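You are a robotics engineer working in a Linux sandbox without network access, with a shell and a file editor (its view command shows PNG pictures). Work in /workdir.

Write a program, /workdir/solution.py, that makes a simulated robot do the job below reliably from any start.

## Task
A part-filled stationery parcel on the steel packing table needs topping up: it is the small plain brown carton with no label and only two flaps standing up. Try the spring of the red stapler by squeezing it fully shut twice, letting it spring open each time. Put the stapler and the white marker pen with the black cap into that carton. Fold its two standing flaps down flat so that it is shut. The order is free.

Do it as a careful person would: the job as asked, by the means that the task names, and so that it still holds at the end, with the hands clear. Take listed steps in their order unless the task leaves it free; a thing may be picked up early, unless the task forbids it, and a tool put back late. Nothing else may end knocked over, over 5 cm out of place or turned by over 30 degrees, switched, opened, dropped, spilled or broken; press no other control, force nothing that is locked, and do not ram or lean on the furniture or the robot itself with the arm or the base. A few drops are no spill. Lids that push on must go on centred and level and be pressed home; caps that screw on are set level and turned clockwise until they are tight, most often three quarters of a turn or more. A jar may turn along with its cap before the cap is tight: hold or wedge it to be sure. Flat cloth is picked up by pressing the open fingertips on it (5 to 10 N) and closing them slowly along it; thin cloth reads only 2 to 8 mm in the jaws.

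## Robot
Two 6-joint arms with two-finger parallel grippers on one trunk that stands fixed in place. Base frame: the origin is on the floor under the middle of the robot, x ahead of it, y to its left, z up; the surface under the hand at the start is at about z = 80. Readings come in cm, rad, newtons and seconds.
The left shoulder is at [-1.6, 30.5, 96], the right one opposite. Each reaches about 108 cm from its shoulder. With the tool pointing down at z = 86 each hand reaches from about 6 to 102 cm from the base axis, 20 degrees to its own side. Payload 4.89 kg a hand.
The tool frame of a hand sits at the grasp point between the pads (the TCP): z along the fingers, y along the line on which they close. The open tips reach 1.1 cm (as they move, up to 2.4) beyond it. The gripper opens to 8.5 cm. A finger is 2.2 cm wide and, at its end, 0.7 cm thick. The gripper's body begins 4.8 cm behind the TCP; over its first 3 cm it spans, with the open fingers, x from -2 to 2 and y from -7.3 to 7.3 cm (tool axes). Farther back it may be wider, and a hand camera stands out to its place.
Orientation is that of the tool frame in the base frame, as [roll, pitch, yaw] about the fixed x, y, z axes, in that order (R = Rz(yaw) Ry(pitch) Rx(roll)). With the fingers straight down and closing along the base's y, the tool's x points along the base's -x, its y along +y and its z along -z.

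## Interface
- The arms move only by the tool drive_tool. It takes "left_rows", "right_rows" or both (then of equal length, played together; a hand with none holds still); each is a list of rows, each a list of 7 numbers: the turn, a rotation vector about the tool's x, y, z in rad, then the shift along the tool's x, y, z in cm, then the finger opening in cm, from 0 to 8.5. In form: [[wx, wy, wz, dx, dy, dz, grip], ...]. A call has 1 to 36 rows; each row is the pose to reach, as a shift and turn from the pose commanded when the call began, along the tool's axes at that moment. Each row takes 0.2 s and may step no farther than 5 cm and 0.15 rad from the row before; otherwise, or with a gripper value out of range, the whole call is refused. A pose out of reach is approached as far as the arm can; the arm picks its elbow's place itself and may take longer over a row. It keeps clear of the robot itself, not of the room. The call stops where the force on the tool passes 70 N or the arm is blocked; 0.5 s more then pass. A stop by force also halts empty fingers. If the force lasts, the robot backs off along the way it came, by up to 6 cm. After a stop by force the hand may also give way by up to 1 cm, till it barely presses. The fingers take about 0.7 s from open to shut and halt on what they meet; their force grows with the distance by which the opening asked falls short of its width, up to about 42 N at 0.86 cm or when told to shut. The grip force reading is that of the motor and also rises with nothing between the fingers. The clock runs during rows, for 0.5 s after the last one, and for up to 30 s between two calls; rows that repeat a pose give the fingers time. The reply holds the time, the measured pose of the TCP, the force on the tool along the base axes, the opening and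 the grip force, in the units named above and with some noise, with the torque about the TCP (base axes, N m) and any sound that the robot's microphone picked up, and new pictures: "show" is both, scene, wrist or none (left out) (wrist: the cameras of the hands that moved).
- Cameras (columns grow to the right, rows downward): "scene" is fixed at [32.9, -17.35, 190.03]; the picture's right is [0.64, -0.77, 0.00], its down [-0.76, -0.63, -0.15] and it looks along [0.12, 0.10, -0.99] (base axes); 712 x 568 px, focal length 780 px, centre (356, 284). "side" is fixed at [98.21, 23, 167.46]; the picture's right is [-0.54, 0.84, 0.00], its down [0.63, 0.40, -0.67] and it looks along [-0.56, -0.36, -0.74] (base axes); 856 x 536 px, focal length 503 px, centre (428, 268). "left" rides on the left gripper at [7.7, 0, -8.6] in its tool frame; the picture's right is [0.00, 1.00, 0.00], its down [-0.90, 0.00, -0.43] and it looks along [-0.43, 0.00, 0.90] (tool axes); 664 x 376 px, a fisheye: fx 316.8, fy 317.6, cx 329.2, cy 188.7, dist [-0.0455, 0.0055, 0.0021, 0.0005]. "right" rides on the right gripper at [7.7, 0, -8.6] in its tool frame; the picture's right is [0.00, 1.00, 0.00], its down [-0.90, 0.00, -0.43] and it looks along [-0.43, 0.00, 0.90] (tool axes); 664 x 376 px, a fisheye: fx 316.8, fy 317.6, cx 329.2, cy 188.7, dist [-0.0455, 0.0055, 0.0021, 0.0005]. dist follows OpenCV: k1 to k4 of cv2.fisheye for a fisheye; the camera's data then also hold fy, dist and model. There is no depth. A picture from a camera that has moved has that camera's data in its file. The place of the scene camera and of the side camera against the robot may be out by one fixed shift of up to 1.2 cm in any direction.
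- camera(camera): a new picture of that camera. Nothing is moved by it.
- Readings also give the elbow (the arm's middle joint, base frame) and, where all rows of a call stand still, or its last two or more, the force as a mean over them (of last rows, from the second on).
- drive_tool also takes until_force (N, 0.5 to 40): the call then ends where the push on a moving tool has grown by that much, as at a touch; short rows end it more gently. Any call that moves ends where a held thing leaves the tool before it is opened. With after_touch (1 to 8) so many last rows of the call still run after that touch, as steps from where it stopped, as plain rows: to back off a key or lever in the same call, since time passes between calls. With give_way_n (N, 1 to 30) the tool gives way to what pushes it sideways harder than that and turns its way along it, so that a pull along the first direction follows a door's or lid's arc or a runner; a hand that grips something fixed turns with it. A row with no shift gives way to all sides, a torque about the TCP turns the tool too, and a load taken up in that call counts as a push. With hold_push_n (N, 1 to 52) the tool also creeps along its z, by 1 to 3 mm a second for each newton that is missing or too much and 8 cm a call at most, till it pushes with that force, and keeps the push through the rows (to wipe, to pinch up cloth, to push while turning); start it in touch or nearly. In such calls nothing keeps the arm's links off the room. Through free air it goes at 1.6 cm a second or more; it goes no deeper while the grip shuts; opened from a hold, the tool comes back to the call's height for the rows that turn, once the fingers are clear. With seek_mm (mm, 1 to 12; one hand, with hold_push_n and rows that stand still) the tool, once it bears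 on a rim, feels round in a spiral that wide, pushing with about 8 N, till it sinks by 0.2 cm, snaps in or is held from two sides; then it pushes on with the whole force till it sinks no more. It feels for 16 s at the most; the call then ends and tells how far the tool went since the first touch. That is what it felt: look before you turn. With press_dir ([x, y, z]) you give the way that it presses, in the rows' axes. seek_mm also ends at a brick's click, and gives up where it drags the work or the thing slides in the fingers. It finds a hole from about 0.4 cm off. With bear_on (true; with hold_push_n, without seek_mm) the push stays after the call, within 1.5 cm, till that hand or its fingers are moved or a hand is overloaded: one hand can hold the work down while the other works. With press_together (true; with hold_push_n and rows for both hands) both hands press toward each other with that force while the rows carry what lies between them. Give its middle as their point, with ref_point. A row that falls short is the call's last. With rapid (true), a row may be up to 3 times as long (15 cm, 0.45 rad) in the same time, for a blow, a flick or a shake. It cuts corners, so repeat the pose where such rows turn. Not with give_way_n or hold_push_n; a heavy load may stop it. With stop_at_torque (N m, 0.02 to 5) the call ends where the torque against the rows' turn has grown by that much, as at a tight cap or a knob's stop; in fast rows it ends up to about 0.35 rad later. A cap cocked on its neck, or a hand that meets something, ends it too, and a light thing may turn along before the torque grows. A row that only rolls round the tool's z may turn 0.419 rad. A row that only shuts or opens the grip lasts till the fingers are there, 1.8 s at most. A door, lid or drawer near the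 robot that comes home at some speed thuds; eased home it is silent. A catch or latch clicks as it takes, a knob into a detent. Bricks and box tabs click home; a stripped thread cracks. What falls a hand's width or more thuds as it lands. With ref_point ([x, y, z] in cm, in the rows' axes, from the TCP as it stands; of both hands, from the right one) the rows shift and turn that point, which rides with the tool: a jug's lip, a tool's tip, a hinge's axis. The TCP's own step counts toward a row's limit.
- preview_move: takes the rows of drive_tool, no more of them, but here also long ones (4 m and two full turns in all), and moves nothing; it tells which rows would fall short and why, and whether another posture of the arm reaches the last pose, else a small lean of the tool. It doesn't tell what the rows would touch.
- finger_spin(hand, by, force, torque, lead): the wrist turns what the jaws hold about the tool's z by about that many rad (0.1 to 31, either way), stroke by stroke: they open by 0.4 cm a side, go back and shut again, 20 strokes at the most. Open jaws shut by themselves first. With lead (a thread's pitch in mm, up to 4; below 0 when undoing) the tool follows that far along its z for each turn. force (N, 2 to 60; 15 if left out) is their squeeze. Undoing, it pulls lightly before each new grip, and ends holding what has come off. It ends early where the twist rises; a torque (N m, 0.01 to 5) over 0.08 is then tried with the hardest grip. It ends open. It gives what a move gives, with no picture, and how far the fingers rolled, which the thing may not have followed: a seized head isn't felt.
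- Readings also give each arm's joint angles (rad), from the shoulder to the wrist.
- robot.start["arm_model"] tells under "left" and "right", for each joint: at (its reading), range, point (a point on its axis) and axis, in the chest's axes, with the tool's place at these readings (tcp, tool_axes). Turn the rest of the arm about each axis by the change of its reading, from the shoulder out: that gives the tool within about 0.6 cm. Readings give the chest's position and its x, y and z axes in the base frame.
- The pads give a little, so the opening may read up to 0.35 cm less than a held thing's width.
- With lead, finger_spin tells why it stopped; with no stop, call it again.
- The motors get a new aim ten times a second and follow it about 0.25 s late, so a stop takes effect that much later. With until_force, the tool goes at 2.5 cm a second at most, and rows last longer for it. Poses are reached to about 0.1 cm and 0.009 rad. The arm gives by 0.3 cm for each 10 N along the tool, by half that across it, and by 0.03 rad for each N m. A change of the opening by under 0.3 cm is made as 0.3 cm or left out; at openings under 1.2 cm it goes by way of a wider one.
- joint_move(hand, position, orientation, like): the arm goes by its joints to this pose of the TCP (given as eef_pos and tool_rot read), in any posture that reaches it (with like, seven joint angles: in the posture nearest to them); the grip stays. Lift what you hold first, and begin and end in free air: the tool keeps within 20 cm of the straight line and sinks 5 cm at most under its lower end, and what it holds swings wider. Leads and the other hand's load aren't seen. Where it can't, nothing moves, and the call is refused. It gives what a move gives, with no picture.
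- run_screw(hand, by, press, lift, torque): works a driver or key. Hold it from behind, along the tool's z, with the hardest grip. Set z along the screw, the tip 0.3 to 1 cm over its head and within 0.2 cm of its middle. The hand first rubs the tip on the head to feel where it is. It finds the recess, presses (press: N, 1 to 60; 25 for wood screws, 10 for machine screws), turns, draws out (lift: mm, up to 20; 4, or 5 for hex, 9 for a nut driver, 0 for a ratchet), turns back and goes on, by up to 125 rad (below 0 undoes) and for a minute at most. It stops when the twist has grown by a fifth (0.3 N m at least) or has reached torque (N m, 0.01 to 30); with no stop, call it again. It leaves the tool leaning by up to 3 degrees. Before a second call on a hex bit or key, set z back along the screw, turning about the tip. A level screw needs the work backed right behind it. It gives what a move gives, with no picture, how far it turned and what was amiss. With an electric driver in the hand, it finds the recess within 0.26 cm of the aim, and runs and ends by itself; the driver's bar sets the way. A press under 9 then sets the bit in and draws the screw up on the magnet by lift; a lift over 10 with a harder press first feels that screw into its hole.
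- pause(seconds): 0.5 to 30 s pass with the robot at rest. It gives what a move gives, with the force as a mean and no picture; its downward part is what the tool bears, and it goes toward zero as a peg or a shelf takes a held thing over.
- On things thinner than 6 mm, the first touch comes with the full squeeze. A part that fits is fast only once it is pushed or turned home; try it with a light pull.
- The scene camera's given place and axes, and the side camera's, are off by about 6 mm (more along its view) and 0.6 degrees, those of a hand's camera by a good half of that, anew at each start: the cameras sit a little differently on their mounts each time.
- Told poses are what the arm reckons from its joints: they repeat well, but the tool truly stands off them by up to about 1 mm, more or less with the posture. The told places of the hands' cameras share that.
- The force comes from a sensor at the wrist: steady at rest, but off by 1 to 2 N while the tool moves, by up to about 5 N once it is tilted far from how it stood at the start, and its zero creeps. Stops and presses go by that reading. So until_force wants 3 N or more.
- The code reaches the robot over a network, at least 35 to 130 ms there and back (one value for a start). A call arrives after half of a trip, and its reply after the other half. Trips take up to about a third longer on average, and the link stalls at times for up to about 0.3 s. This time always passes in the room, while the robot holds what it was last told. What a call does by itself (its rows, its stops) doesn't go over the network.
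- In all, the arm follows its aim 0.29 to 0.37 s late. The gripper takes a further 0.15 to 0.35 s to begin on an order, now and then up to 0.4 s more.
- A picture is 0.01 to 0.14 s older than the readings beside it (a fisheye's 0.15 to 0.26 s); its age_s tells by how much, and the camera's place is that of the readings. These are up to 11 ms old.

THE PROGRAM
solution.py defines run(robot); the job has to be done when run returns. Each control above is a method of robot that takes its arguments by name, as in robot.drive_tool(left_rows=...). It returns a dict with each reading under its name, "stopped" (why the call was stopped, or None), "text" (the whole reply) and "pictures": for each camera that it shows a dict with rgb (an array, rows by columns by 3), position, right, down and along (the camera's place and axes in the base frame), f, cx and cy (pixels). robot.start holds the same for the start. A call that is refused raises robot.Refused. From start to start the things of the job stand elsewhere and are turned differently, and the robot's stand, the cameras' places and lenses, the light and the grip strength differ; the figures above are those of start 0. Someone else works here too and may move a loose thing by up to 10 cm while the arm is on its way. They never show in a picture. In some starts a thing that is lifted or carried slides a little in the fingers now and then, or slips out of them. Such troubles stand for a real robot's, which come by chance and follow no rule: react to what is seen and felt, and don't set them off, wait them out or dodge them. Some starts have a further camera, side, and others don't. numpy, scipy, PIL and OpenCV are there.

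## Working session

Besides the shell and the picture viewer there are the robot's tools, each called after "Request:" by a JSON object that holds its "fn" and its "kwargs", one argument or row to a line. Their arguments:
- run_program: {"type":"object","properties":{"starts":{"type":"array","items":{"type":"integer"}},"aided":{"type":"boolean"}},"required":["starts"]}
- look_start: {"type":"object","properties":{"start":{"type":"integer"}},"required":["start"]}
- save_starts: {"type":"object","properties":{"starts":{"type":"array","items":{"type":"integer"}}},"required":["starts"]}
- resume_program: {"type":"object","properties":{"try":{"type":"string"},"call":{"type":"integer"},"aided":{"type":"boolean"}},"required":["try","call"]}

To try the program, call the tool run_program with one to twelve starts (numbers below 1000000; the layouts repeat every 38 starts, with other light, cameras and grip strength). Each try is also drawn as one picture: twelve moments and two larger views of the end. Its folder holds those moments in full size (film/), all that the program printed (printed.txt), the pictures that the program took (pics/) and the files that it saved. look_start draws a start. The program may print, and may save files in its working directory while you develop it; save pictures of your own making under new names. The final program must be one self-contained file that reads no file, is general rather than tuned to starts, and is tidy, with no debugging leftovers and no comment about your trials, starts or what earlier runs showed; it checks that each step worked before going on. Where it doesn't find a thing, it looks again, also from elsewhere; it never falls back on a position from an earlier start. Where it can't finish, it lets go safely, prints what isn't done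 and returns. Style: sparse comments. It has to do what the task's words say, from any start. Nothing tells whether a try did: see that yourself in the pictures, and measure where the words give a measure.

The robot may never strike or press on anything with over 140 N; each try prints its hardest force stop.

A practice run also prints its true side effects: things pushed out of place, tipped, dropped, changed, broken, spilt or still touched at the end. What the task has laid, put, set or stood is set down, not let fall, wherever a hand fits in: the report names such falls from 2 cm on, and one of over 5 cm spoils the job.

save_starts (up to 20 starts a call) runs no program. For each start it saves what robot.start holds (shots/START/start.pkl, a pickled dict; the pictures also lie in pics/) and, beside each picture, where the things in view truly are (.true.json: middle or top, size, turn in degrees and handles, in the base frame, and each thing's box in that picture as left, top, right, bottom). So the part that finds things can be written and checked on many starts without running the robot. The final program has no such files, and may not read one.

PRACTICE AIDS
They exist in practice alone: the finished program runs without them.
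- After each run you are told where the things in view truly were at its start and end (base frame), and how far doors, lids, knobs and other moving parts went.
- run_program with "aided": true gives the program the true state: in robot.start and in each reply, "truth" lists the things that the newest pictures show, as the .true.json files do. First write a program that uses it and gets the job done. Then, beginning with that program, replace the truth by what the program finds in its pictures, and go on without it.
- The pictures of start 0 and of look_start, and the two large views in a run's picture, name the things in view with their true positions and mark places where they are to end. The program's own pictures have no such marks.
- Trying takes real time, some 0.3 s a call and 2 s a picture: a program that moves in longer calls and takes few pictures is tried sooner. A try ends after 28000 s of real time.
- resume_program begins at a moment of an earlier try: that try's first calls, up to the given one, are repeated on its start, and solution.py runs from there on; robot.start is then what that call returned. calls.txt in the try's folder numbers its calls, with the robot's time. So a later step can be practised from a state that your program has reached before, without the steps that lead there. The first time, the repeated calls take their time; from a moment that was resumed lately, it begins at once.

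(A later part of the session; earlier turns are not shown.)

View /workdir/runs/027_start333/film.png

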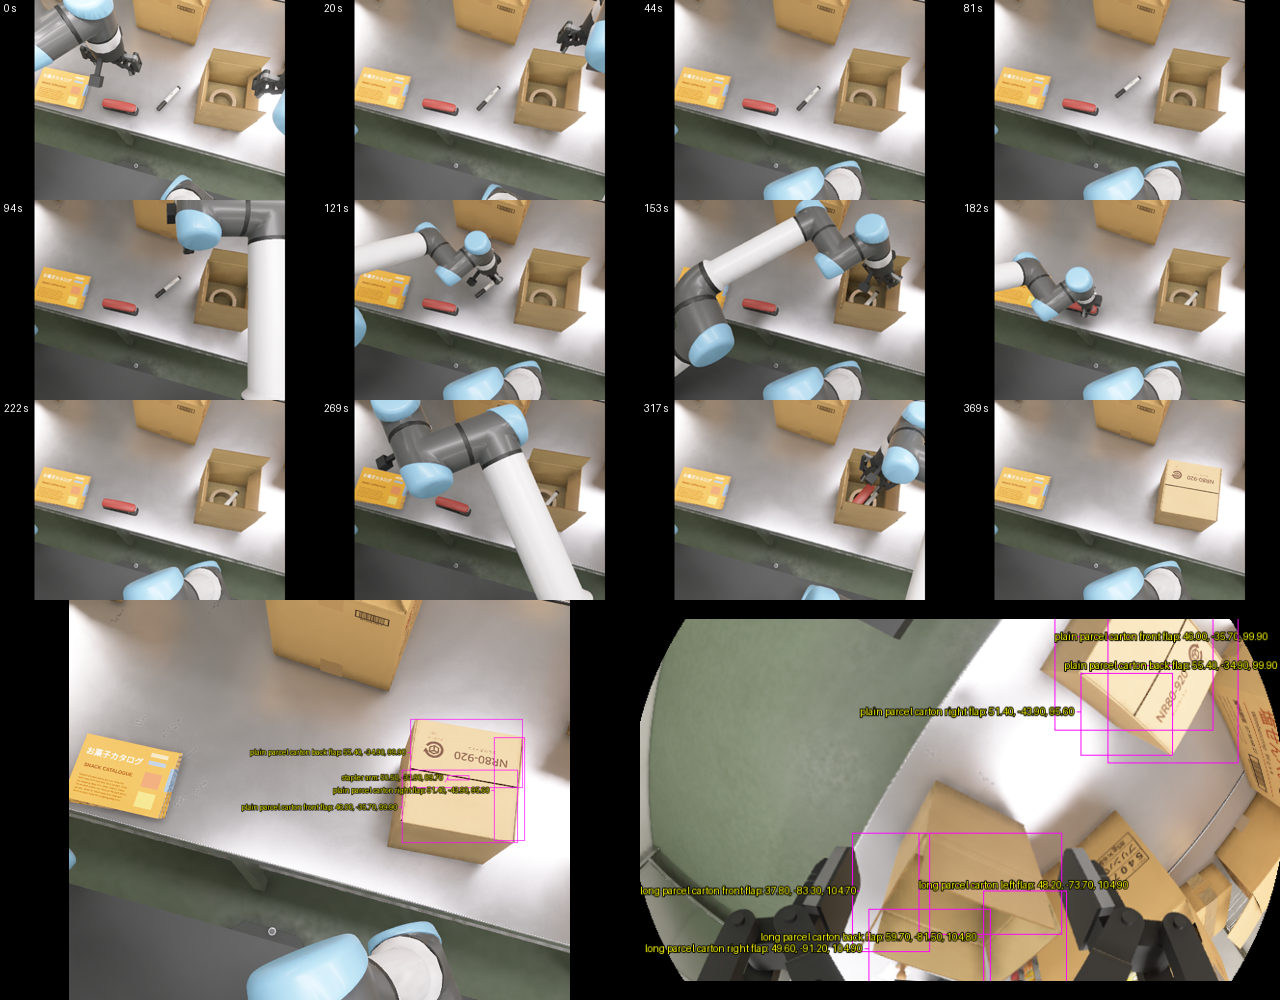

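```bash
cd /workdir; cut -c1-190 runs/027_start333/calls.txt; ls runs/027_start333/film
```

```text
1 7.0 s drive_tool
2 10.2 s drive_tool
3 10.2 s camera
4 10.4 s camera
5 15.1 s drive_tool
6 15.1 s camera
7 19.8 s drive_tool
8 23.5 s drive_tool
9 23.6 s camera
10 28.5 s drive_tool
11 28.6 s camera
12 32.5 s drive_tool
13 36.2 s drive_tool
14 36.3 s camera
15 43.9 s drive_tool
16 48.6 s drive_tool
17 48.7 s camera
18 52.6 s drive_tool
19 56.3 s drive_tool
20 56.4 s camera
21 66.7 s drive_tool
22 66.7 s camera
23 70.8 s drive_tool
24 70.9 s camera
25 73.9 s drive_tool
26 77.4 s drive_tool
27 80.8 s drive_tool
28 80.8 s camera
29 81.1 s camera
30 86.6 s drive_tool
31 86.7 s camera
32 90.6 s drive_tool
33 94.3 s drive_tool
34 94.4 s camera
35 106.2 s drive_tool
36 109.8 s drive_tool
37 113.3 s drive_tool
38 116.7 s drive_tool
39 116.9 s camera
40 121.1 s drive_tool
41 121.2 s camera
42 124.4 s drive_tool
43 126.8 s drive_tool
44 129.5 s drive_tool
45 134.7 s drive_tool
46 134.8 s camera
47 141.7 s drive_tool
48 145.2 s drive_tool
49 147.6 s drive_tool
50 152.5 s drive_tool
51 155.5 s drive_tool
52 155.5 s camera
53 161.4 s drive_tool
54 161.5 s camera
55 165.6 s drive_tool
56 165.6 s camera
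57 169.0 s drive_tool
58 171.6 s drive_tool
59 173.3 s drive_tool
60 174.5 s pause
61 176.8 s drive_tool
62 178.0 s pause
63 180.3 s drive_tool
64 181.5 s pause
65 182.6 s drive_tool
66 183.8 s pause
67 186.8 s drive_tool
68 188.3 s drive_tool
69 189.4 s pause
70 191.6 s drive_tool
71 192.8 s pause
72 195.1 s drive_tool
73 196.3 s pause
74 197.4 s drive_tool
75 198.6 s pause
76 199.7 s drive_tool
77 200.9 s pause
78 203.8 s drive_tool
79 205.0 s drive_tool
80 206.1 s pause
81 208.5 s drive_tool
82 209.6 s pause
83 212.0 s drive_tool
84 221.6 s drive_tool
85 226.1 s drive_tool
86 229.9 s drive_tool
87 229.9 s camera
88 234.2 s drive_tool
89 234.3 s camera
90 237.7 s drive_tool
91 240.2 s drive_tool
92 242.9 s drive_tool
93 245.7 s drive_tool
94 246.8 s drive_tool
95 253.1 s drive_tool
96 253.2 s camera
97 253.3 s camera
98 257.1 s drive_tool
99 260.9 s drive_tool
100 260.9 s camera
101 264.8 s drive_tool
102 268.5 s drive_tool
103 268.6 s camera
104 280.0 s drive_tool
105 280.0 s camera
106 284.1 s drive_tool
107 284.1 s camera
108 287.5 s drive_tool
109 290.3 s drive_tool
110 293.0 s drive_tool
111 299.6 s drive_tool
112 299.7 s camera
113 306.6 s drive_tool
114 309.9 s drive_tool
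115 312.1 s drive_tool
116 316.8 s drive_tool
117 319.3 s drive_tool
118 319.4 s camera
119 323.4 s drive_tool
120 331.8 s drive_tool
121 334.7 s drive_tool
122 337.8 s drive_tool
123 340.2 s drive_tool
124 348.5 s drive_tool
125 351.4 s drive_tool
126 354.6 s drive_tool
127 358.3 s drive_tool
128 358.4 s camera
129 362.3 s drive_tool
130 366.0 s drive_tool
131 366.1 s camera
132 369.3 s drive_tool
00_0s.png
01_20s.png
02_44s.png
03_81s.png
04_94s.png
05_121s.png
06_153s.png
07_182s.png
08_222s.png
09_269s.png
10_317s.png
11_369s.png
```

View /workdir/runs/027_start333/pics/147_right.png

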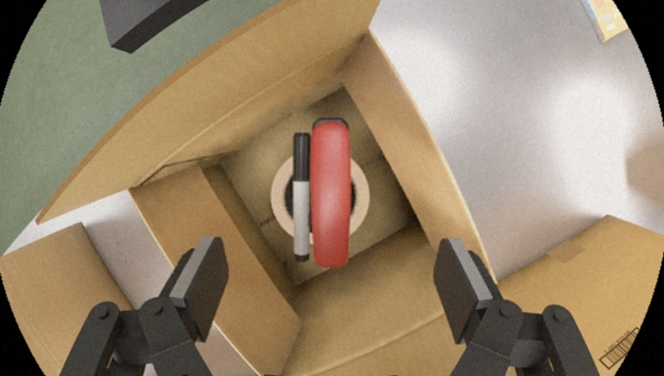

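```bash
cd /workdir; cat solution.py | sed -n 1,60p; grep -n "^def \|^class \|^    def " solution.py; cmp solution.py runs/027_start333/solution.py && echo same
```

```text
"""Try the stapler's spring, pack the stapler and the marker into the small carton, fold it shut.

Lengths are in cm and angles in rad, in the robot's base frame. A pose is a pair (position, rotation matrix).
"""
from itertools import product

import cv2
import numpy as np
from scipy import ndimage
from scipy.spatial.transform import Rotation, Slerp

HANDS = ("left", "right")
TABLE = 80.0
NEAREST, FARTHEST = (18, -75), (95, 80)
UP = np.array([0.0, 0.0, 1.0])
FLIP = np.diag([1.0, -1.0, -1.0])
OPEN = 8.5
HAND_CAMERA = np.array([7.7, 0.0, -8.6])
RNG = np.random.default_rng(0)


class Stuck(Exception):
    """The job cannot go on."""


# ---------------------------------------------------------------- geometry

def second(pair):
    return pair[1]


def norm(v):
    return np.sqrt(dot(v, v))


def dot(a, b):
    return np.einsum("...i,...i->...", a, b)


def unit(v):
    v = np.asarray(v, float)
    return v / (norm(v)[..., None] + 1e-9)


def vec(x, y, z):
    return np.stack(np.broadcast_arrays(x, y, z), -1).astype(float)


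def turn(axis, angle):
    angle = np.asarray(angle, float)
    return Rotation.from_euler(axis, angle.reshape(-1, 1)).as_matrix().reshape(angle.shape + (3, 3))


def compose(a, b):
    return a[0] + np.einsum("...ij,...j->...i", a[1], b[0]), a[1] @ b[1]


def invert(a):
    back = np.swapaxes(a[1], -1, -2)
    return -np.einsum("...ij,...j->...i", back, a[0]), back
22:class Stuck(Exception):
28:def second(pair):
32:def norm(v):
36:def dot(a, b):
40:def unit(v):
45:def vec(x, y, z):
49:def turn(axis, angle):
54:def compose(a, b):
58:def invert(a):
63:def carry(pose, points):
67:def angle_between(a, b):
71:def chain(a, b, count, radius):
76:def segment_distance(points, a, b):
81:def search(score, low, high, first=600, rounds=8):
97:def tip_reach(gap):
101:def hand_spheres(gap):
112:class Arm:
117:    def __init__(self, start, hand):
121:    def wrist(self, position, along):
129:    def roll(self, pose):
134:    def rotation(self, position, along, roll):
139:    def links(self, pose):
155:    def spheres(self, pose, tool):
166:class Carton:
172:    def __init__(self, x, y, yaw, flaps=(0.0, 0.0), roll=(0.0, 0.0)):
176:    def local(self, points):
179:    def holds(self, point):
183:    def distance(self, points):
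198:class Pen:
208:    def grasp(at, pitch, tilt, flip):
214:class Stapler:
229:    def grasp(at, pitch, tilt, flip):
234:class Upturned(Stapler):
240:def fallen_stapler(side):
241:    def laid(points):
262:class View:
265:    def __init__(self, picture, centres, radii):
287:    def project(self, points):
297:    def rays(self, pixels):
305:    def look(self, image, points):
309:def sample(image, pixels):
317:def squash(contrast, half):
321:def lying(x, height):
326:def row_of(pose):
330:def peaks(candidates, values, apart, count):
340:def work_area(step):
344:def with_yaws(places, yaws):
348:def in_parts(score, x):
352:def flap_edges(sign, angles):
360:def outline(view, pose, edges, middle, reach, count):
375:def spot_cartons(view):
383:    def score(x, reach, count):
395:def fit_carton(view, guess, span, swing):
399:    def lines(image, way, offset, height):
406:    def step(image, way, offset, height, soft):
421:def fit_flaps(sights, low, high):
425:    def score(sign):
432:def fit_roll(view, guess):
438:    def score(x):
446:def pen_score(view, pose, reach):
453:    def look(points, image=view.shine):
456:    def step(bright, dark):
472:def sole_score(view, pose, reach):
476:    def look(image, beyond):
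486:def dark_score(view, thing, x, reach=0.4):
490:def spot_dark(view, thing):
503:def packed_pen(view, carton):
509:    def score(x):
522:class Patch:
525:    def __init__(self, view, contour):
535:    def score(self, kind, pose):
548:    def place(self, height):
553:def red_patches(view):
565:def spot_staplers(view, kind, height):
569:    def rows(x):
579:def packed_stapler(view, carton):
585:def spot(view, thing):
591:def refit(view, thing, guess):
595:    def score(x):
603:def packed(view, thing, carton):
607:def lid_opening(view, carton):
616:class Clutter:
620:    def __init__(self):
625:    def add(self, view):
634:    def update(self, carton):
645:    def distance(self, points):
651:def other_hand(hand):
655:def raised(pose, heights):
661:class Mover:
664:    def __init__(self, robot):
671:    def pose(self, hand):
674:    def gap(self, hand):
677:    def push(self, hand):
682:    def tool(self, hand):
690:    def distance(self, points, skip=None, other=None):
703:    def clearance(self, hand, pose, tool, skip=None, other=None):
709:    def follow(self, hand, positions, rotations, step=3.5, hold=0, **options):
730:    def straight(self, hand, position, rotation=None, **options):
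734:    def rise(self, hand, height):
740:    def fingers(self, hand, gap):
744:    def route(self, hand, goal):
779:    def travel(self, hand, goal):
783:    def park(self, hand):
790:    def engage(self, hand):
798:class Finder(Mover):
801:    def __init__(self, robot):
809:    def take_in(self, camera, picture):
818:    def view(self, camera):
821:    def viewpoints(self):
834:    def look_twice(self, place, aside=1):
857:    def merge(self, hand, views, rows):
866:    def confirm_carton(self, guess):
881:    def confirm(self, thing, guess):
901:    def guesses(self, view, thing):
906:    def find(self, thing):
912:    def locate(self, thing):
919:    def find_inside(self, thing):
926:    def still_there(self, hand, thing):
939:    def carton_still_there(self, view):
951:    def move_carton(self, carton):
960:class Job(Finder):
964:    def __init__(self, robot):
970:    def work(self):
984:    def withdraw(self):
994:    def room_outside(self, hand, thing, grasp, gap):
1004:    def berth(self, thing, x):
1012:    def room_inside(self, hand, thing, grasp, x):
1026:    def worth(room):
1029:    def plan_grasp(self, thing, by_end=False):
1049:    def plan_berth(self, hand, hint):
1061:    def close_in(self, hand, thing, grasp, gap):
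1081:    def try_spring(self):
1106:    def plan_press(self):
1120:    def touch_cover(self, hand, position, rotation):
1127:    def press_shut(self, hand):
1137:    def pack(self, thing):
1150:    def cramped(self, hand, thing, approach):
1153:    def fetch_out(self, thing):
1163:    def shove(self, thing):
1184:    def holding(self, hand):
1188:    def pick_up(self, hand, thing, approach, grasp):
1206:    def stow(self, hand, hint):
1228:    def let_go_inside(self, hand, place):
1243:    def lost(self, hand):
1250:    def trace(self, thing, place):
1261:    def put_back(self, hand):
1282:    def shut_carton(self):
1293:    def fold(self, side, splay):
1317:def run(robot):
same
```

```bash
cd /workdir; ls -la . dev | head -100; sed -n 955,1324p solution.py
```

```text
.:
total 112
drwxr-xr-x  10 agent agent  4096 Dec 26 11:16 .
drwxr-xr-x  22 root  root   4096 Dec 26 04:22 ..
drwxr-xr-x   2 agent agent  4096 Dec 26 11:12 dev
drwxr-xr-x   2 agent agent  4096 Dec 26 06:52 dev_bak1
drwxr-xr-x   2 agent agent  4096 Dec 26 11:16 dev_bak2
-rw-r--r--   1 agent agent   854 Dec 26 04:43 mont.py
drwxr-xr-x   2 agent agent  4096 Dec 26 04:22 pics
drwxr-xr-x  86 agent agent  4096 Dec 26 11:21 runs
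drwxr-xr-x 120 agent agent  4096 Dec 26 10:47 shots
-rw-r--r--   1 agent agent 65167 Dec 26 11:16 solution.py
drwxr-xr-x   3 agent agent  4096 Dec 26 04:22 start0
-rw-r--r--   1 agent agent   850 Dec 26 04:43 tab.py
drwxr-xr-x   2 agent agent  4096 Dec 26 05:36 v

dev:
total 448
drwxr-xr-x  2 agent agent   4096 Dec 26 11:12 .
drwxr-xr-x 10 agent agent   4096 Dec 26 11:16 ..
-rw-r--r--  1 agent agent   8987 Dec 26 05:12 a1.py
-rw-r--r--  1 agent agent 137450 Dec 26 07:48 all.pkl
-rw-r--r--  1 agent agent    406 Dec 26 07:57 all.sh
-rw-r--r--  1 agent agent   1814 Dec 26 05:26 b1.py
-rw-r--r--  1 agent agent   1228 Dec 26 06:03 b2.py
-rw-r--r--  1 agent agent   2202 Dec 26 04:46 base.py
-rw-r--r--  1 agent agent   9201 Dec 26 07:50 boxes.pkl
-rw-r--r--  1 agent agent   4103 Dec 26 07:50 boxes.py
-rw-r--r--  1 agent agent    925 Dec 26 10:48 bright.py
-rw-r--r--  1 agent agent   1309 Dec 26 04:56 cam.py
-rw-r--r--  1 agent agent    619 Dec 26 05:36 draw.py
-rw-r--r--  1 agent agent   1281 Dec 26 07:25 drop.py
-rw-r--r--  1 agent agent   2324 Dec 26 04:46 e1.py
-rw-r--r--  1 agent agent   1519 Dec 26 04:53 e2.py
-rw-r--r--  1 agent agent    995 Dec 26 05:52 e3.py
-rw-r--r--  1 agent agent    351 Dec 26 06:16 ed.py
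-rw-r--r--  1 agent agent   2556 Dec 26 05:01 geo.py
-rw-r--r--  1 agent agent    247 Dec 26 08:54 late.py
-rw-r--r--  1 agent agent   1565 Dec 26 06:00 lib.py
-rw-r--r--  1 agent agent    498 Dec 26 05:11 logs.py
-rw-r--r--  1 agent agent   1412 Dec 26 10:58 marg.py
-rw-r--r--  1 agent agent    194 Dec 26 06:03 mk.sh
-rw-r--r--  1 agent agent   8059 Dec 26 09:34 mock.py
-rw-r--r--  1 agent agent   1803 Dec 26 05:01 opt1.py
-rw-r--r--  1 agent agent   6178 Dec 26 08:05 p1_geom.py
-rw-r--r--  1 agent agent   4486 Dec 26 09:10 p2_things.py
-rw-r--r--  1 agent agent  20512 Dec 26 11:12 p3_vision.py
-rw-r--r--  1 agent agent  15936 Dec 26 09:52 p4_robot.py
-rw-r--r--  1 agent agent  18055 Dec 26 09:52 p5_job.py
-rw-r--r--  1 agent agent    903 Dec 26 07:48 room.py
-rw-r--r--  1 agent agent    412 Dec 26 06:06 scen.sh
-rw-r--r--  1 agent agent   3617 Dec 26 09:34 trace.py
-rw-r--r--  1 agent agent   1418 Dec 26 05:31 v1.py
-rw-r--r--  1 agent agent    575 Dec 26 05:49 v10.py
-rw-r--r--  1 agent agent   1182 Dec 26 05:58 v11.py
-rw-r--r--  1 agent agent    909 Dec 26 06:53 v12.py
-rw-r--r--  1 agent agent   1370 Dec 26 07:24 v13.py
-rw-r--r--  1 agent agent   1507 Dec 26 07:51 v14.py
-rw-r--r--  1 agent agent    652 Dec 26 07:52 v15.py
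-rw-r--r--  1 agent agent    674 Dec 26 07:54 v16.py
-rw-r--r--  1 agent agent   1147 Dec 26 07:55 v17.py
-rw-r--r--  1 agent agent    797 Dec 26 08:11 v18.py
-rw-r--r--  1 agent agent    815 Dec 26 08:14 v19.py
-rw-r--r--  1 agent agent   1320 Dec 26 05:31 v2.py
-rw-r--r--  1 agent agent    770 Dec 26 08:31 v20.py
-rw-r--r--  1 agent agent    727 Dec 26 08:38 v21.py
-rw-r--r--  1 agent agent    626 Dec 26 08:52 v22.py
-rw-r--r--  1 agent agent    782 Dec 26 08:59 v23.py
-rw-r--r--  1 agent agent    987 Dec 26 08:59 v24.py
-rw-r--r--  1 agent agent    715 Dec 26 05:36 v3.py
-rw-r--r--  1 agent agent    505 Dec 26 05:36 v4.py
-rw-r--r--  1 agent agent    809 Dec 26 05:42 v5.py
-rw-r--r--  1 agent agent    753 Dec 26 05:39 v6.py
-rw-r--r--  1 agent agent    980 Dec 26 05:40 v7.py
-rw-r--r--  1 agent agent    828 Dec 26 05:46 v8.py
-rw-r--r--  1 agent agent   2282 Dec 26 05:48 v9.py
-rw-r--r--  1 agent agent   1601 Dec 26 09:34 wall.py
        self.carton = carton
        self.clutter.update(carton)

# ---------------------------------------------------------------- the job

class Job(Finder):
    HOVER = 17.0
    BERTHS = (-np.pi, -1.5, -1, -1), (np.pi, 1.5, 1, 1)

    def __init__(self, robot):
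        super().__init__(robot)
        self.todo = ["squeeze the stapler twice", "pack the marker", "pack the stapler", "fold the flaps shut"]
        self.mishaps = dict.fromkeys(HANDS, 0)
        self.idle_force, self.homes = 0.0, {}

    def work(self):
        self.locate(Carton)
        for thing in (Pen, Stapler):
            self.homes[thing.name] = row_of(self.places[self.locate(thing)])
        self.pack(Pen)
        self.todo.remove("pack the marker")
        self.try_spring()
        self.todo.remove("squeeze the stapler twice")
        self.kinds[Stapler.name] += FALLEN
        self.pack(Stapler)
        self.todo.remove("pack the stapler")
        self.shut_carton()
        self.todo.remove("fold the flaps shut")

    def withdraw(self):
        for hand in HANDS:
            if self.held[hand]:
                self.put_back(hand)
            self.rise(hand, 26)
        for hand in HANDS:
            self.park(hand)

    # -- choosing a hand and a grasp

    def room_outside(self, hand, thing, grasp, gap):
        """Room round the hand as it comes down on the thing, and a score for it."""
        pose = compose(self.places[thing], grasp)
        low = self.clearance(hand, raised(pose, (0, 5)), hand_spheres(gap), thing)
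        high = self.clearance(hand, raised(pose, (11,)), hand_spheres(OPEN), thing)
        known, clutter = np.concatenate([low, high], -1).min(-1)
        reach = norm(self.places[thing][0] - self.arms[hand].base)
        value = 0.1 * np.minimum(known, 3) + 0.2 * (np.minimum(clutter, 3) + np.clip(clutter, -4, 0))
        return known, value - 0.003 * reach - 0.25 * self.mishaps[hand]

    def berth(self, thing, x):
        """A thing's place on top of the tape roll, from rows of (yaw, along, across, lean)."""
        yaw, along, across, lean = x.T
        rotation = turn("z", yaw)
        aside = np.sign(across) * np.interp(np.abs(across), (0, 1), thing.lane)
        position = compose((vec(*self.carton.roll, Carton.ROLL_TOP), rotation), (vec(along, aside, thing.rest), rotation))[0]
        return compose(self.carton.pose, (position, rotation @ turn("x", lean * thing.lean)))

    def room_inside(self, hand, thing, grasp, x):
        """Room round the hand and the thing on their way into the carton, and a score for the berth."""
        place, heights = self.berth(thing, x), (0, 3, 6, 10, self.HOVER)
        tool = hand_spheres(np.mean(thing.widths) + thing.release)
        known = self.clearance(hand, raised(compose(place, grasp), heights), tool, thing)[0]
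        points, radii = carry(raised(place, heights), thing.spheres[:, :3]), thing.spheres[:, 3]
        # Where no lane is free, the thing may rest on the one packed before it.
        beside = self.distance(points, thing) - radii
        own = np.minimum(self.carton.distance(points) - radii, np.maximum(beside, 0.05 * beside))
        # A marker on the slant beside the middle leaves the stapler its lane.
        askew = np.maximum(np.abs(np.arcsin(np.abs(np.sin(x[:, 0]))) - 0.62) - 0.1, 0) if thing is Pen else 0
        return np.minimum(known.min(-1), own.min((1, 2))), -8 * askew - 0.6 * thing.lean * np.abs(x[:, 3])

    @staticmethod
    def worth(room):
        return np.minimum(room, 1.2) + 0.3 * np.minimum(room, 2.5)

    def plan_grasp(self, thing, by_end=False):
        """The hand, its pose on the thing as it lies and as it is carried, and a berth; by_end needs no berth to suit."""
        def grasps(x):
            tilt = x[..., 2] * thing.tilt
            grasp = thing.grasp(x[..., 0] * thing.grips, x[..., 1], tilt, flip)
            return compose((np.zeros(3), turn("x", tilt)), grasp), grasp

        def score(x):
            approach, grasp = grasps(x)
            outside, outside_score = self.room_outside(hand, thing, approach, thing.opening)
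            inside, inside_score = (9, 0) if by_end else self.room_inside(hand, thing, grasp, x[:, 3:])
            strain = np.abs(x[:, :3]) @ (0.08, 0.5, 1.5 * thing.tilt)
            return self.worth(np.minimum(inside, 0.8 * outside)) + outside_score + inside_score - strain

        options, span = [], np.array([5 / thing.grips, 0.6, 1] if by_end else [1, 0.4, 1])
        for hand, flip in product(HANDS, (0, 1)):
            x, value = search(score, (*-span, *self.BERTHS[0]), (*span, *self.BERTHS[1]), 3000, 16)
            options.append(((hand, *grasps(x), x[3:]), value))
        return max(options, key=second)[0]

    def plan_berth(self, hand, hint):
        thing, grasp = self.held[hand]

        def score(x):
            room, value = self.room_inside(hand, thing, grasp, x)
            return self.worth(room) + value

        span = np.array([0.3, 0.6, 0.4, 0.4])
        close = np.clip([hint - span, hint + span], (-9, *self.BERTHS[0][1:]), (9, *self.BERTHS[1][1:]))
        x = max((search(score, *box) for box in (close, self.BERTHS)), key=second)[0]
        return self.berth(thing, x), self.room_inside(hand, thing, grasp, x[None])[0][0]

    def close_in(self, hand, thing, grasp, gap):
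        """Hover just over the grasp, looking twice on the way; False if that failed or the thing has moved."""
        self.engage(hand)
        position, rotation = compose(self.places[thing], grasp)
        if not self.travel(hand, (position + 11 * UP, rotation)):
            self.mishaps[hand] += 1
            return False
        if not self.still_there(hand, thing):
            return False
        position, rotation = compose(self.places[thing], grasp)
        self.grip[hand] = gap
        if not self.straight(hand, position + 4.5 * UP, rotation, step=0.5, hold=2, until_force=7):
            self.mishaps[hand] += 1
        elif self.still_there(hand, thing):
            return True
        self.rise(hand, 16)
        return False

    # -- squeezing

    def try_spring(self):
        """Press the stapler's nose down on its base twice, and feel that it is up again after each time."""
        presses = 0
        for _ in range(8):
            if self.locate(Stapler) is not Stapler:
                raise Stuck("the stapler does not stand upright")
            hand, grasp = self.plan_press()
            if self.cramped(hand, Stapler, grasp):
                self.fetch_out(Stapler)
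                continue
            if not self.close_in(hand, Stapler, grasp, OPEN):
                continue
            position, rotation = compose(self.places[Stapler], grasp)
            self.fingers(hand, 0)
            stands_open = self.touch_cover(hand, position, rotation)
            if not stands_open:
                self.places[Stapler] = compose(self.places[Stapler], (np.zeros(3), turn("z", np.pi)))
            while stands_open and presses < 2 and self.press_shut(hand):
                presses += 1
                stands_open = self.touch_cover(hand, position, rotation)
            self.rise(hand, 16)
            if stands_open and presses == 2:
                return
        raise Stuck("the stapler did not shut and spring open twice")

    def plan_press(self):
        def press(x):
            return vec(Stapler.PRESS_AT, 0, Stapler.TOUCHED + 0 * x[..., 0]), turn("z", x[..., 0]) @ FLIP

        def score(x):
            room, value = self.room_outside(hand, Stapler, press(x), OPEN)
            return np.minimum(room, 2) + value - 0.3 * np.abs(np.sin(x[:, 0]))

        options = []
        for hand in HANDS:
            x, value = search(score, [-np.pi], [np.pi], 100, 1)
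            options.append(((hand, press(x)), value))
        return max(options, key=second)[0]

    def touch_cover(self, hand, position, rotation):
        """Rest the fingertips where only the raised, springy end of the cover can meet them; whether it does."""
        self.straight(hand, position + 2.5 * UP, rotation, step=0.6, hold=4)
        self.straight(hand, position + 1.5 * UP, rotation, step=0.25)
        self.idle_force = self.push(hand)
        return self.straight(hand, position, rotation, step=0.25, until_force=9) and 0.8 < self.push(hand) - self.idle_force < 8

    def press_shut(self, hand):
        """Press on until the cover stops hard at its shut height."""
        for depth in (1.3, 0.2, 0.2, 0.2):
            self.straight(hand, self.pose(hand)[0] - depth * UP, step=0.2, until_force=25)
            if self.push(hand) - self.idle_force > 10 and self.pose(hand)[0][2] < TABLE + Stapler.SHUT:
                return True
        return False

    # -- packing

    def pack(self, thing):
        self.mishaps = dict.fromkeys(HANDS, 0)
        for _ in range(14):
            thing = self.locate(thing)
            if self.carton.holds(self.places[thing][0]):
                return
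            hand, approach, grasp, hint = self.plan_grasp(thing)
            if self.cramped(hand, thing, approach):
                self.fetch_out(thing)
            elif self.pick_up(hand, thing, approach, grasp):
                self.stow(hand, hint)
        raise Stuck(f"the {thing.name} could not be put in")

    def cramped(self, hand, thing, approach):
        return self.room_outside(hand, thing, approach, thing.opening)[0] < 0.1 and self.carton.distance(self.places[thing][0]) < 9

    def fetch_out(self, thing):
        """Bring a thing that lies too close beside the carton back into the open."""
        hand, approach, grasp, _ = self.plan_grasp(thing, by_end=True)
        if self.cramped(hand, thing, approach):
            self.shove(thing)
        elif self.pick_up(hand, thing, approach, grasp):
            self.put_back(hand)
        self.places.pop(thing, None)
        self.overview = []

    def shove(self, thing):
        """Push a thing along the carton's wall until one end stands out past the nearer corner."""
        place = self.places[thing]
        middle = self.carton.local(place[0])[:2]
        ahead, away = (self.carton.pose[1][:, i] * np.sign(middle[i]) for i in np.argsort(np.abs(middle)))
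        rear = place[0] - 7.5 * place[1][:, 0] * np.sign(place[1][:, 0] @ ahead)
        start = vec(*rear[:2], TABLE + 1.1) - 3 * ahead + max(Carton.HALF + 1.7 - (rear - self.carton.pose[0]) @ away, 0) * away
        tips = start + np.array([11 * UP, 0 * UP, max(Carton.HALF + 4 - np.abs(middle).min(), 6) * ahead])
        options = []
        for hand, lean, side in product(HANDS, (0.5, 0.7), (-1, 1)):
            along = -np.cos(lean) * UP - np.sin(lean) * away
            poses = tips - tip_reach(0) * along, np.tile(np.column_stack([np.cross(side * ahead, along), side * ahead, along]), (3, 1, 1))
            known, clutter = self.clearance(hand, poses, hand_spheres(0), thing)
            options.append(((hand, *poses), min(known.min(), 0.5) + 0.1 * min(clutter.min(), 3) - 0.1 * lean))
        hand, positions, rotations = max(options, key=second)[0]
        self.engage(hand)
        self.grip[hand] = 0
        if self.travel(hand, (positions[0], rotations[0])):
            self.follow(hand, positions[1:], rotations[1:], step=0.5, until_force=6)
            self.rise(hand, 16)

    def holding(self, hand):
        low, high = self.held[hand][0].widths
        return low < self.gap(hand) < high

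    def pick_up(self, hand, thing, approach, grasp):
        if not self.close_in(hand, thing, approach, thing.opening):
            return False
        position, rotation = compose(self.places[thing], approach)
        self.straight(hand, position + 0.1 * UP, rotation, step=0.4, until_force=6)
        if self.pose(hand)[0][2] < position[2] + 0.5:
            self.fingers(hand, 0)
            self.held[hand] = thing, grasp
            if self.holding(hand) and self.straight(hand, position + 11 * UP, step=1.5, hold=1) and self.holding(hand):
                del self.places[thing]
                return True
            if self.gap(hand) > thing.widths[0]:
                self.straight(hand, position + 0.1 * UP, step=0.4, until_force=6)
            self.held[hand] = None
            self.fingers(hand, thing.opening)
        self.rise(hand, 16)
        return False

    def stow(self, hand, hint):
        """Set the held thing down in the carton, or else back on the table."""
        thing, grasp = self.held[hand]
        for _ in range(4):
            place, room = self.plan_berth(hand, hint)
            position, rotation = compose(place, grasp)
            arrived = room > -0.2 and self.travel(hand, (position + self.HOVER * UP, rotation))
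            if arrived and self.holding(hand) and self.carton_still_there(self.view(hand)):
                if self.straight(hand, position + 2.5 * UP, rotation, step=1.0, until_force=6):
                    self.straight(hand, position + 0.05 * UP, rotation, step=0.2, until_force=6)
                if self.holding(hand) and self.pose(hand)[0][2] < position[2] + 2.2:
                    return self.let_go_inside(hand, place)
                if self.holding(hand):
                    self.rise(hand, position[2] + self.HOVER - TABLE)
                    hint = RNG.uniform(*self.BERTHS)
            if not self.holding(hand):
                return self.lost(hand)
        self.mishaps[hand] += 2
        place = self.put_back(hand)
        self.confirm_carton(row_of(self.carton.pose))
        self.trace(thing, place)

    def let_go_inside(self, hand, place):
        thing, _ = self.held[hand]
        self.held[hand] = None
        self.fingers(hand, self.gap(hand) + thing.release)
        position, rotation = self.pose(hand)
        # Leaning fingers first slide up in their own plane, so as not to brush the thing.
        way = np.array([1.2 * (UP - rotation[2, 1] * rotation[:, 1]), 2.5 * UP, self.HOVER * UP])
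        self.follow(hand, position + way, np.tile(rotation, (3, 1, 1)), step=0.9)
        self.fingers(hand, OPEN)
        seen, value = packed(self.view(hand), thing, self.carton)
        if value < thing.packed:
            self.trace(thing, place)
        else:
            self.places[thing] = place if norm(compose(invert(place), seen)[0][1:2]) < 1 else seen

    def lost(self, hand):
        thing, grasp = self.held[hand]
        place = compose(self.pose(hand), invert(grasp))
        self.held[hand] = None
        self.rise(hand, 24)
        self.trace(thing, place)

    def trace(self, thing, place):
        """Find out where a thing went that has left the hand at this place."""
        self.overview = []
        aside = np.abs(self.carton.local(place[0])[:2]).max()
        if aside < 20 and self.find_inside(thing) or self.find(thing) or self.find_inside(thing):
            return
        if not (self.carton.holds(place[0]) or thing is Pen and aside < Carton.HALF + 2):
            raise Stuck(f"the {thing.name} fell and was not found again")
        print(f"The {thing.name} left the hand at the carton and is nowhere on the table; it is taken to lie hidden inside.")
        self.places[thing] = self.carton.pose

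    def put_back(self, hand):
        """Set the held thing down where it first lay, or failing that right below; returns its place."""
        def pose(x):
            return compose(lying(x, TABLE + thing.rest), grasp)

        def score(x):
            return np.minimum(*self.clearance(hand, raised(pose(x), (0, 11)), self.tool(hand))).min(-1)

        thing, grasp = self.held[hand]
        home, span = self.homes[thing.name], np.array([1, 1, np.pi])
        position, rotation = pose(search(score, home - span, home + span, 200, 2)[0])
        self.travel(hand, (position + 11 * UP, rotation))
        self.straight(hand, vec(*self.pose(hand)[0][:2], position[2] + 0.1), step=0.5, until_force=6)
        place = compose(self.pose(hand), invert(grasp))
        self.held[hand] = None
        self.fingers(hand, max(self.gap(hand), thing.widths[0]) + thing.release)
        self.rise(hand, 24)
        return place

    # -- folding

    def shut_carton(self):
        for splay in (0.35, 0.7, 1.0):
            for side in (1, -1):
                self.fold(side, splay)
            views = self.look_twice(self.carton.pose[0])[1]
            if views and min(lid_opening(view, self.carton) for view in views) < 1.6:
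                return
            for view in views[:1]:
                self.carton_still_there(view)
        raise Stuck("the flaps do not lie flat")

    def fold(self, side, splay):
        """Sweep the shut fingertips round the hinge from that angle outside, and ease the flap down to its stop."""
        angles = np.linspace(-splay, 1.4, 12)
        outward, upward = 10.7 - 7 * np.sin(angles) + 0.2 * np.cos(angles), 2.4 + 7 * np.cos(angles) + 0.2 * np.sin(angles)
        arc = carry(self.carton.pose, vec(side * outward, 0, Carton.HINGE + upward))
        options = []
        for hand, yaw in product(HANDS, (0, np.pi)):
            arm, rotations = self.arms[hand], np.tile(self.carton.pose[1] @ turn("z", yaw) @ FLIP, (len(arc), 1, 1))
            effort = 0.02 * norm(arc[0] - arm.base) + 0.1 * abs(arm.roll((arc[0], rotations[0])))
            options.append(((hand, rotations), min(arm.links((arc, rotations))[1].min(), 2) - effort))
        hand, rotations = max(options, key=second)[0]
        self.engage(hand)
        self.grip[hand] = 0
        if not self.travel(hand, (arc[0] + 7 * UP, rotations[0])):
            return
        if self.follow(hand, arc, rotations, step=1.0, until_force=8):
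            flat = TABLE + Carton.HINGE + 2.5
            for _ in range(3):
                if self.pose(hand)[0][2] > flat + 0.15:
                    self.straight(hand, vec(*arc[-1, :2], flat - 0.5), step=0.15, until_force=3)
            self.carton.flaps[(side + 1) // 2] = np.pi / 2
        self.rise(hand, 37)


def run(robot):
    job = Job(robot)
    for step in (job.work, job.withdraw):
        try:
            step()
        except (Stuck, robot.Refused) as trouble:
            print("Trouble:", trouble)
    print("Not done: " + ", ".join(job.todo) if job.todo else "Done.")
```

```bash
cd /workdir; for d in runs/027_*; do echo -n "$d: "; awk '{printf "%s", ($4=="camera"?"c":($4=="pause"?"p":"d"))}' $d/calls.txt; echo; done; sed -n 95,260p solution.py
```

```text
runs/027_start322: ddccdcddcdddcddcdcddcdcdcdddddcdddddcdcdcdddpdpdpddpdpdpddpdpdddcdcddddcdddddcddddddddddcddcdd
runs/027_start323: ddccddcddcddcddcddddcddcddcdcdddddcdddddcdcdcdddpdpdpdpddpdpdpdpddpdpddddcdcddddcdddddcdddddddddcddcdd
runs/027_start326: ddccddcddcddcddcdcddcddcdcdddddcdddddcddddcdcdddpdpdpdpddpdpdpdpddpdpdddcdcddddcdddddcdddddddddcddcdd
runs/027_start328: ddccddcddcddcddcdcddcdcdcddddcdddddcddcdcdddpdpdpdpdpddpdpdpdpdpddpdpddcdcddddcdddddcdddddddddddcddcdd
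runs/027_start329: ddccdcddcdcddcdcddcdcdcddddddccdcddcdcdcddddcdddddcddcdcdddpdpdpdpddpdpdpdpddpdpddddcdcdddcddcdcdddddcdddddcdddddddddcddcd
runs/027_start330: ddccdcddcdddcddcdcddcdcdcdddddcdcdcdddddcdddddcdddcddcddcdddddcdcdddpdpdpddpdpdpdpddpdpdddddcdddddcdcdddddcdddddcddddddddddcddcdd
runs/027_start332: ddccdcddcddddcddcdcddcdcdccddcddcdcdcdddddcdcdcdddddcdddddcddddcdcdddpdpdpdpddpdpdpdpddpdpddcdcddddddcdcddddcdddddcdddddddddcddcdd
runs/027_start333: ddccdcddcdcddcddcddcdcdcdddccdcddcddddcdcddddcdddddcdcdcdddpdpdpdpddpdpdpdpdpddpdpddddcdcddddddccddcddcdcdcddddcdddddcdddddddddcddcd
runs/027_start334: ddccdcddcdddcddcdcddcdcdcdddddcdddddcddcdcdddpdpdpdpddpdpdpdpddpdpdddddcdcdddddddccddcddcdcdcdddddcdddddcdddddddddddcddcdd
runs/027_start335: ddccddcddcddcddcdcddcdcdcddddcdddddcdcdcdddpdpdpdpddpdpdpdpddpdpddcdcddddcdddddcddddddddddcddcdd
runs/027_start336: ddccddcddcddcddcdcddcdddcddccddcddcdddcdcdddddcdddddcdddcdcdddpdpdddcdcdcdddpdpdpdpddpdpdpddpdpddcdcddddcdddddcdddddddddddcddcdd
runs/027_start337: ddccddcddcdddcddcdcddcddcdcddddcdddddcdcdcdddpdpdpdpdpddpdpdpdpdpddpdpddcdcddddcdddddcdddddddddddcddcdd
# ---------------------------------------------------------------- the robot's shape

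def tip_reach(gap):
    return 2.4 - 1.3 * (gap / OPEN) ** 2.5


def hand_spheres(gap):
    tip, parts = tip_reach(gap), [chain((0, 0, -12.5), (0, 0, -27.5), 7, 4.0)]
    for y in (-1, 1):
        for x in (-1, 1):
            parts.append(chain((.5 * x, y * (gap / 2 + .55), tip - .6), (.5 * x, y * (gap / 2 + .8), tip - 3.6), 3, .65))
            parts.append(chain((x, y * (gap / 2 + 2.3), tip - 5), (1.1 * x, y * (5.5 + .14 * gap), 2 * tip - 11), 4, .95))
        parts.append([[0, 2.2 * y, -7, 2.2]])
        parts.append([[x, .7 * y, z, .85] for x, z in ((9.4, -10.1), (8.8, -8.8), (7.8, -10.7), (-4.9, -8.8), (-4.9, -11.1))])
    return np.vstack(parts)


class Arm:
    """Closed-form posture of one arm, elbow up, for any number of tool poses."""
    UPPER, FORE, OFFSET, WRIST_1, WRIST_2, TOOL = 42.5, 39.2, 13.4, 12.7, 10.0, 24.2
    ROLL_LIMIT = 2.95

    def __init__(self, start, hand):
        self.base = np.array(start["arm_model"][hand]["point"][0]) + start["chest position"]
        self.side = 1 if hand == "left" else -1

    def wrist(self, position, along):
        centre = position - self.TOOL * along
        x, y = centre[..., 0] - self.base[0], centre[..., 1] - self.base[1]
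        bearing = np.arctan2(y, x) + self.side * np.arcsin(np.clip(self.OFFSET / np.hypot(x, y), 0, 1))
        out = vec(np.cos(bearing), np.sin(bearing), 0)
        across = np.cross(UP, out)
        return centre, out, across, unit(np.cross(along, across))

    def roll(self, pose):
        along, x = pose[1][..., 2], pose[1][..., 0]
        link = self.wrist(pose[0], along)[3]
        return np.arctan2(dot(np.cross(x, link), along), -dot(link, x))

    def rotation(self, position, along, roll):
        link = self.wrist(position, along)[3]
        x = -link * np.cos(roll)[..., None] - np.cross(along, link) * np.sin(roll)[..., None]
        return np.stack(np.broadcast_arrays(x, np.cross(along, x), along), -1)

    def links(self, pose):
        """The links as (from, to, radius), and how much reach and joint range is to spare."""
        along = pose[1][..., 2]
        centre, out, across, link = self.wrist(pose[0], along)
        middle = centre - self.WRIST_2 * link
        first = middle + self.WRIST_1 * self.side * across
        x, y = dot(first - self.base, out), first[..., 2] - self.base[2]
        span = np.hypot(x, y)
        lift = np.arctan2(y, x) + np.arccos(np.clip((self.UPPER ** 2 + span ** 2 - self.FORE ** 2) / (2 * self.UPPER * span), -1, 1))
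        upper = self.UPPER * (np.cos(lift)[..., None] * out + np.sin(lift)[..., None] * UP)
        elbow, shoulder = self.base + upper, self.base - self.OFFSET * self.side * across
        spare = np.min([self.UPPER + self.FORE - 0.8 - span, span - 16, x - 6, 20 * (0.9 - np.abs(dot(along, across))),
                        20 * (self.ROLL_LIMIT - np.abs(self.roll(pose)))], 0)
        return [(centre, middle - 3 * link, 4.4), (middle, first + 3 * self.side * across, 4.4),
                (first, elbow, 6.0), (shoulder + upper, shoulder, 6.0)], spare

    def spheres(self, pose, tool):
        links, spare = self.links(pose)
        points, radii = [carry(pose, tool[:, :3])], [tool[:, 3]]
        for (a, b, radius), count in zip(links, (5, 6, 10, 6)):
            points.append(np.linspace(a, b, count, axis=-2))
            radii.append(np.full(count, radius))
        return np.concatenate(points, -2), np.concatenate(radii), spare


# ---------------------------------------------------------------- the things

class Carton:
    """Its x runs from one standing flap to the other; the two side flaps hang inside."""
    HALF, RIM, HINGE, FLAP, HANG = 9.75, 20.15, 19.9, 9.7, np.radians(168)
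    ROLL_OUTER, ROLL_INNER, ROLL_TOP = 5.35, 3.8, 5.6
    name, faint = "carton", 0.6

    def __init__(self, x, y, yaw, flaps=(0.0, 0.0), roll=(0.0, 0.0)):
        self.yaw, self.flaps, self.roll = yaw, np.array(flaps, float), np.array(roll, float)
        self.pose = (vec(x, y, TABLE), turn("z", yaw))

    def local(self, points):
        return (points - self.pose[0]) @ self.pose[1]

    def holds(self, point):
        x, y, z = self.local(point)
        return max(abs(x), abs(y)) < self.HALF and z < self.RIM

    def distance(self, points):
        x, y, z = np.moveaxis(self.local(points).astype(np.float32), -1, 0)

        def panel(inward, sideways, rise, angle):
            c, s = np.cos(angle), np.sin(angle)
            along, off = inward * s + rise * c, inward * c - rise * s
            beyond = np.maximum(np.abs(along - self.FLAP / 2) - self.FLAP / 2, 0)
            return np.sqrt(off ** 2 + beyond ** 2 + np.maximum(sideways - self.HALF, 0) ** 2) - 0.22

        ax, ay = np.abs(x), np.abs(y)
        walls = np.hypot(np.maximum(ax, ay) - self.HALF + 0.3, np.maximum(z - self.RIM + 0.3, 0)) - 0.3
        standing = panel(self.HALF - 0.15 - ax, ay, z - self.HINGE, np.where(x < 0, *self.flaps.astype(np.float32)))
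        return np.minimum(np.minimum(walls, standing), panel(self.HALF - 0.25 - ay, ax, z - self.RIM, float(self.HANG)))


class Pen:
    """Its x runs along the axis toward the cap, from the middle."""
    name = "marker"
    spheres = chain((-5.9, 0, 0), (5.9, 0, 0), 6, 0.9)
    capsule = (vec(-5.9, 0, 0), vec(5.9, 0, 0), 0.9)
    rest, widths, opening, release = 0.9, (1.1, 2.3), 4.4, 1.1
    grips, tilt, lane, lean = 3.0, 0.22, (2.5, 3.1), 0.4
    dark_spot, faint, clear, packed = (4.2, 0.9, 2.0), 0.42, 0.54, 0.33

    @staticmethod
    def grasp(at, pitch, tilt, flip):
        rotation = turn("y", pitch) @ turn("z", np.pi * flip) @ FLIP
        depth = (0.7 - 1.1 * np.abs(np.sin(pitch)) - 1.7 * np.abs(tilt)) / np.cos(pitch)
        return vec(at, 0, 0) + rotation[..., 2] * (depth - 2.4)[..., None], rotation


class Stapler:
    """Its x runs toward the nose, from the middle of the base's underside."""
    name = "stapler"
    spheres = np.vstack([chain((-5.7, 0, 1.8), (5.7, 0, 1.8), 6, 1.9), chain((-5.5, 0, 2.8), (5.2, 0, 4.1), 3, 1.7)])
    capsule = (vec(-5.5, 0, 2.2), vec(5.2, 0, 3.0), 2.7)
    cover = np.array([(x, side * y, z) for side in (-1, 1) for x, y, z in (
        (-7.2, .85, 3.1), (-6.95, 1.3, 3.8), (-6.65, 1.65, 3.0), (-5.85, 1.7, 4.0), (-2, 1.1, 4.95), (0, 1.5, 2.9),
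        (.15, 1.8, 5.1), (2.5, 1.0, 5.65), (5, 1.2, 3.7), (6.1, 1.55, 5.3), (5.85, .9, 5.9), (6.5, 1.2, 4.35), (6.85, .75, 5.35))])
    base = dark_spot = None
    rest, widths, opening, release = 0.0, (2.7, 4.2), 6.2, 1.1
    grips, tilt, lane, lean = 2.0, 0.0, (0.0, 2.2), 0.0
    faint, clear, packed = 0.45, 0.62, 0.25
    PRESS_AT, TOUCHED, SHUT = 4.2, 7.8, 7.2

    @staticmethod
    def grasp(at, pitch, tilt, flip):
        rotation = turn("y", pitch) @ turn("z", np.pi * flip) @ FLIP
        return vec(at, 0, 4.3 + 0.12 * at) - 0.5 * rotation[..., 2], rotation


class Upturned(Stapler):
    """The stapler on its cover, its grey sole rising toward the nose."""
    spheres = np.vstack([chain((-5.6, 0, 2.8), (5.6, 0, 4.9), 6, 2.0), chain((-5, 0, 1.7), (5.5, 0, 1.7), 3, 1.7)])
    dark_spot, faint, clear = (0.0, 5.6, 3.5), 0.5, 0.7


def fallen_stapler(side):
    def laid(points):
        return points[..., [0, 2, 1]] * [1, side, 1] + [0, -2.55 * side, 1.9]

    class Fallen(Stapler):
        """The stapler on its side, its cover toward one end of y. Base holds lines on and just beyond its dark base."""
        cover, base = laid(Stapler.cover), laid(vec(np.linspace(-6, 6.5, 8), [[1.7], [0]], [[0.4], [-1.3]]))
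        spheres = np.column_stack([laid(Stapler.spheres[:, :3]), Stapler.spheres[:, 3]])
        widths, opening, release, clear = (2.7, 5.6), OPEN, 2.0, 0.52

        @staticmethod
        def grasp(at, pitch, tilt, flip):
            rotation = turn("y", pitch) @ turn("z", np.pi * flip) @ FLIP
            return vec(at - 1, 0, 1.1) - 2.1 * rotation[..., 2], rotation

    return Fallen


FALLEN = [Upturned, fallen_stapler(1), fallen_stapler(-1)]

# ---------------------------------------------------------------- seeing
```

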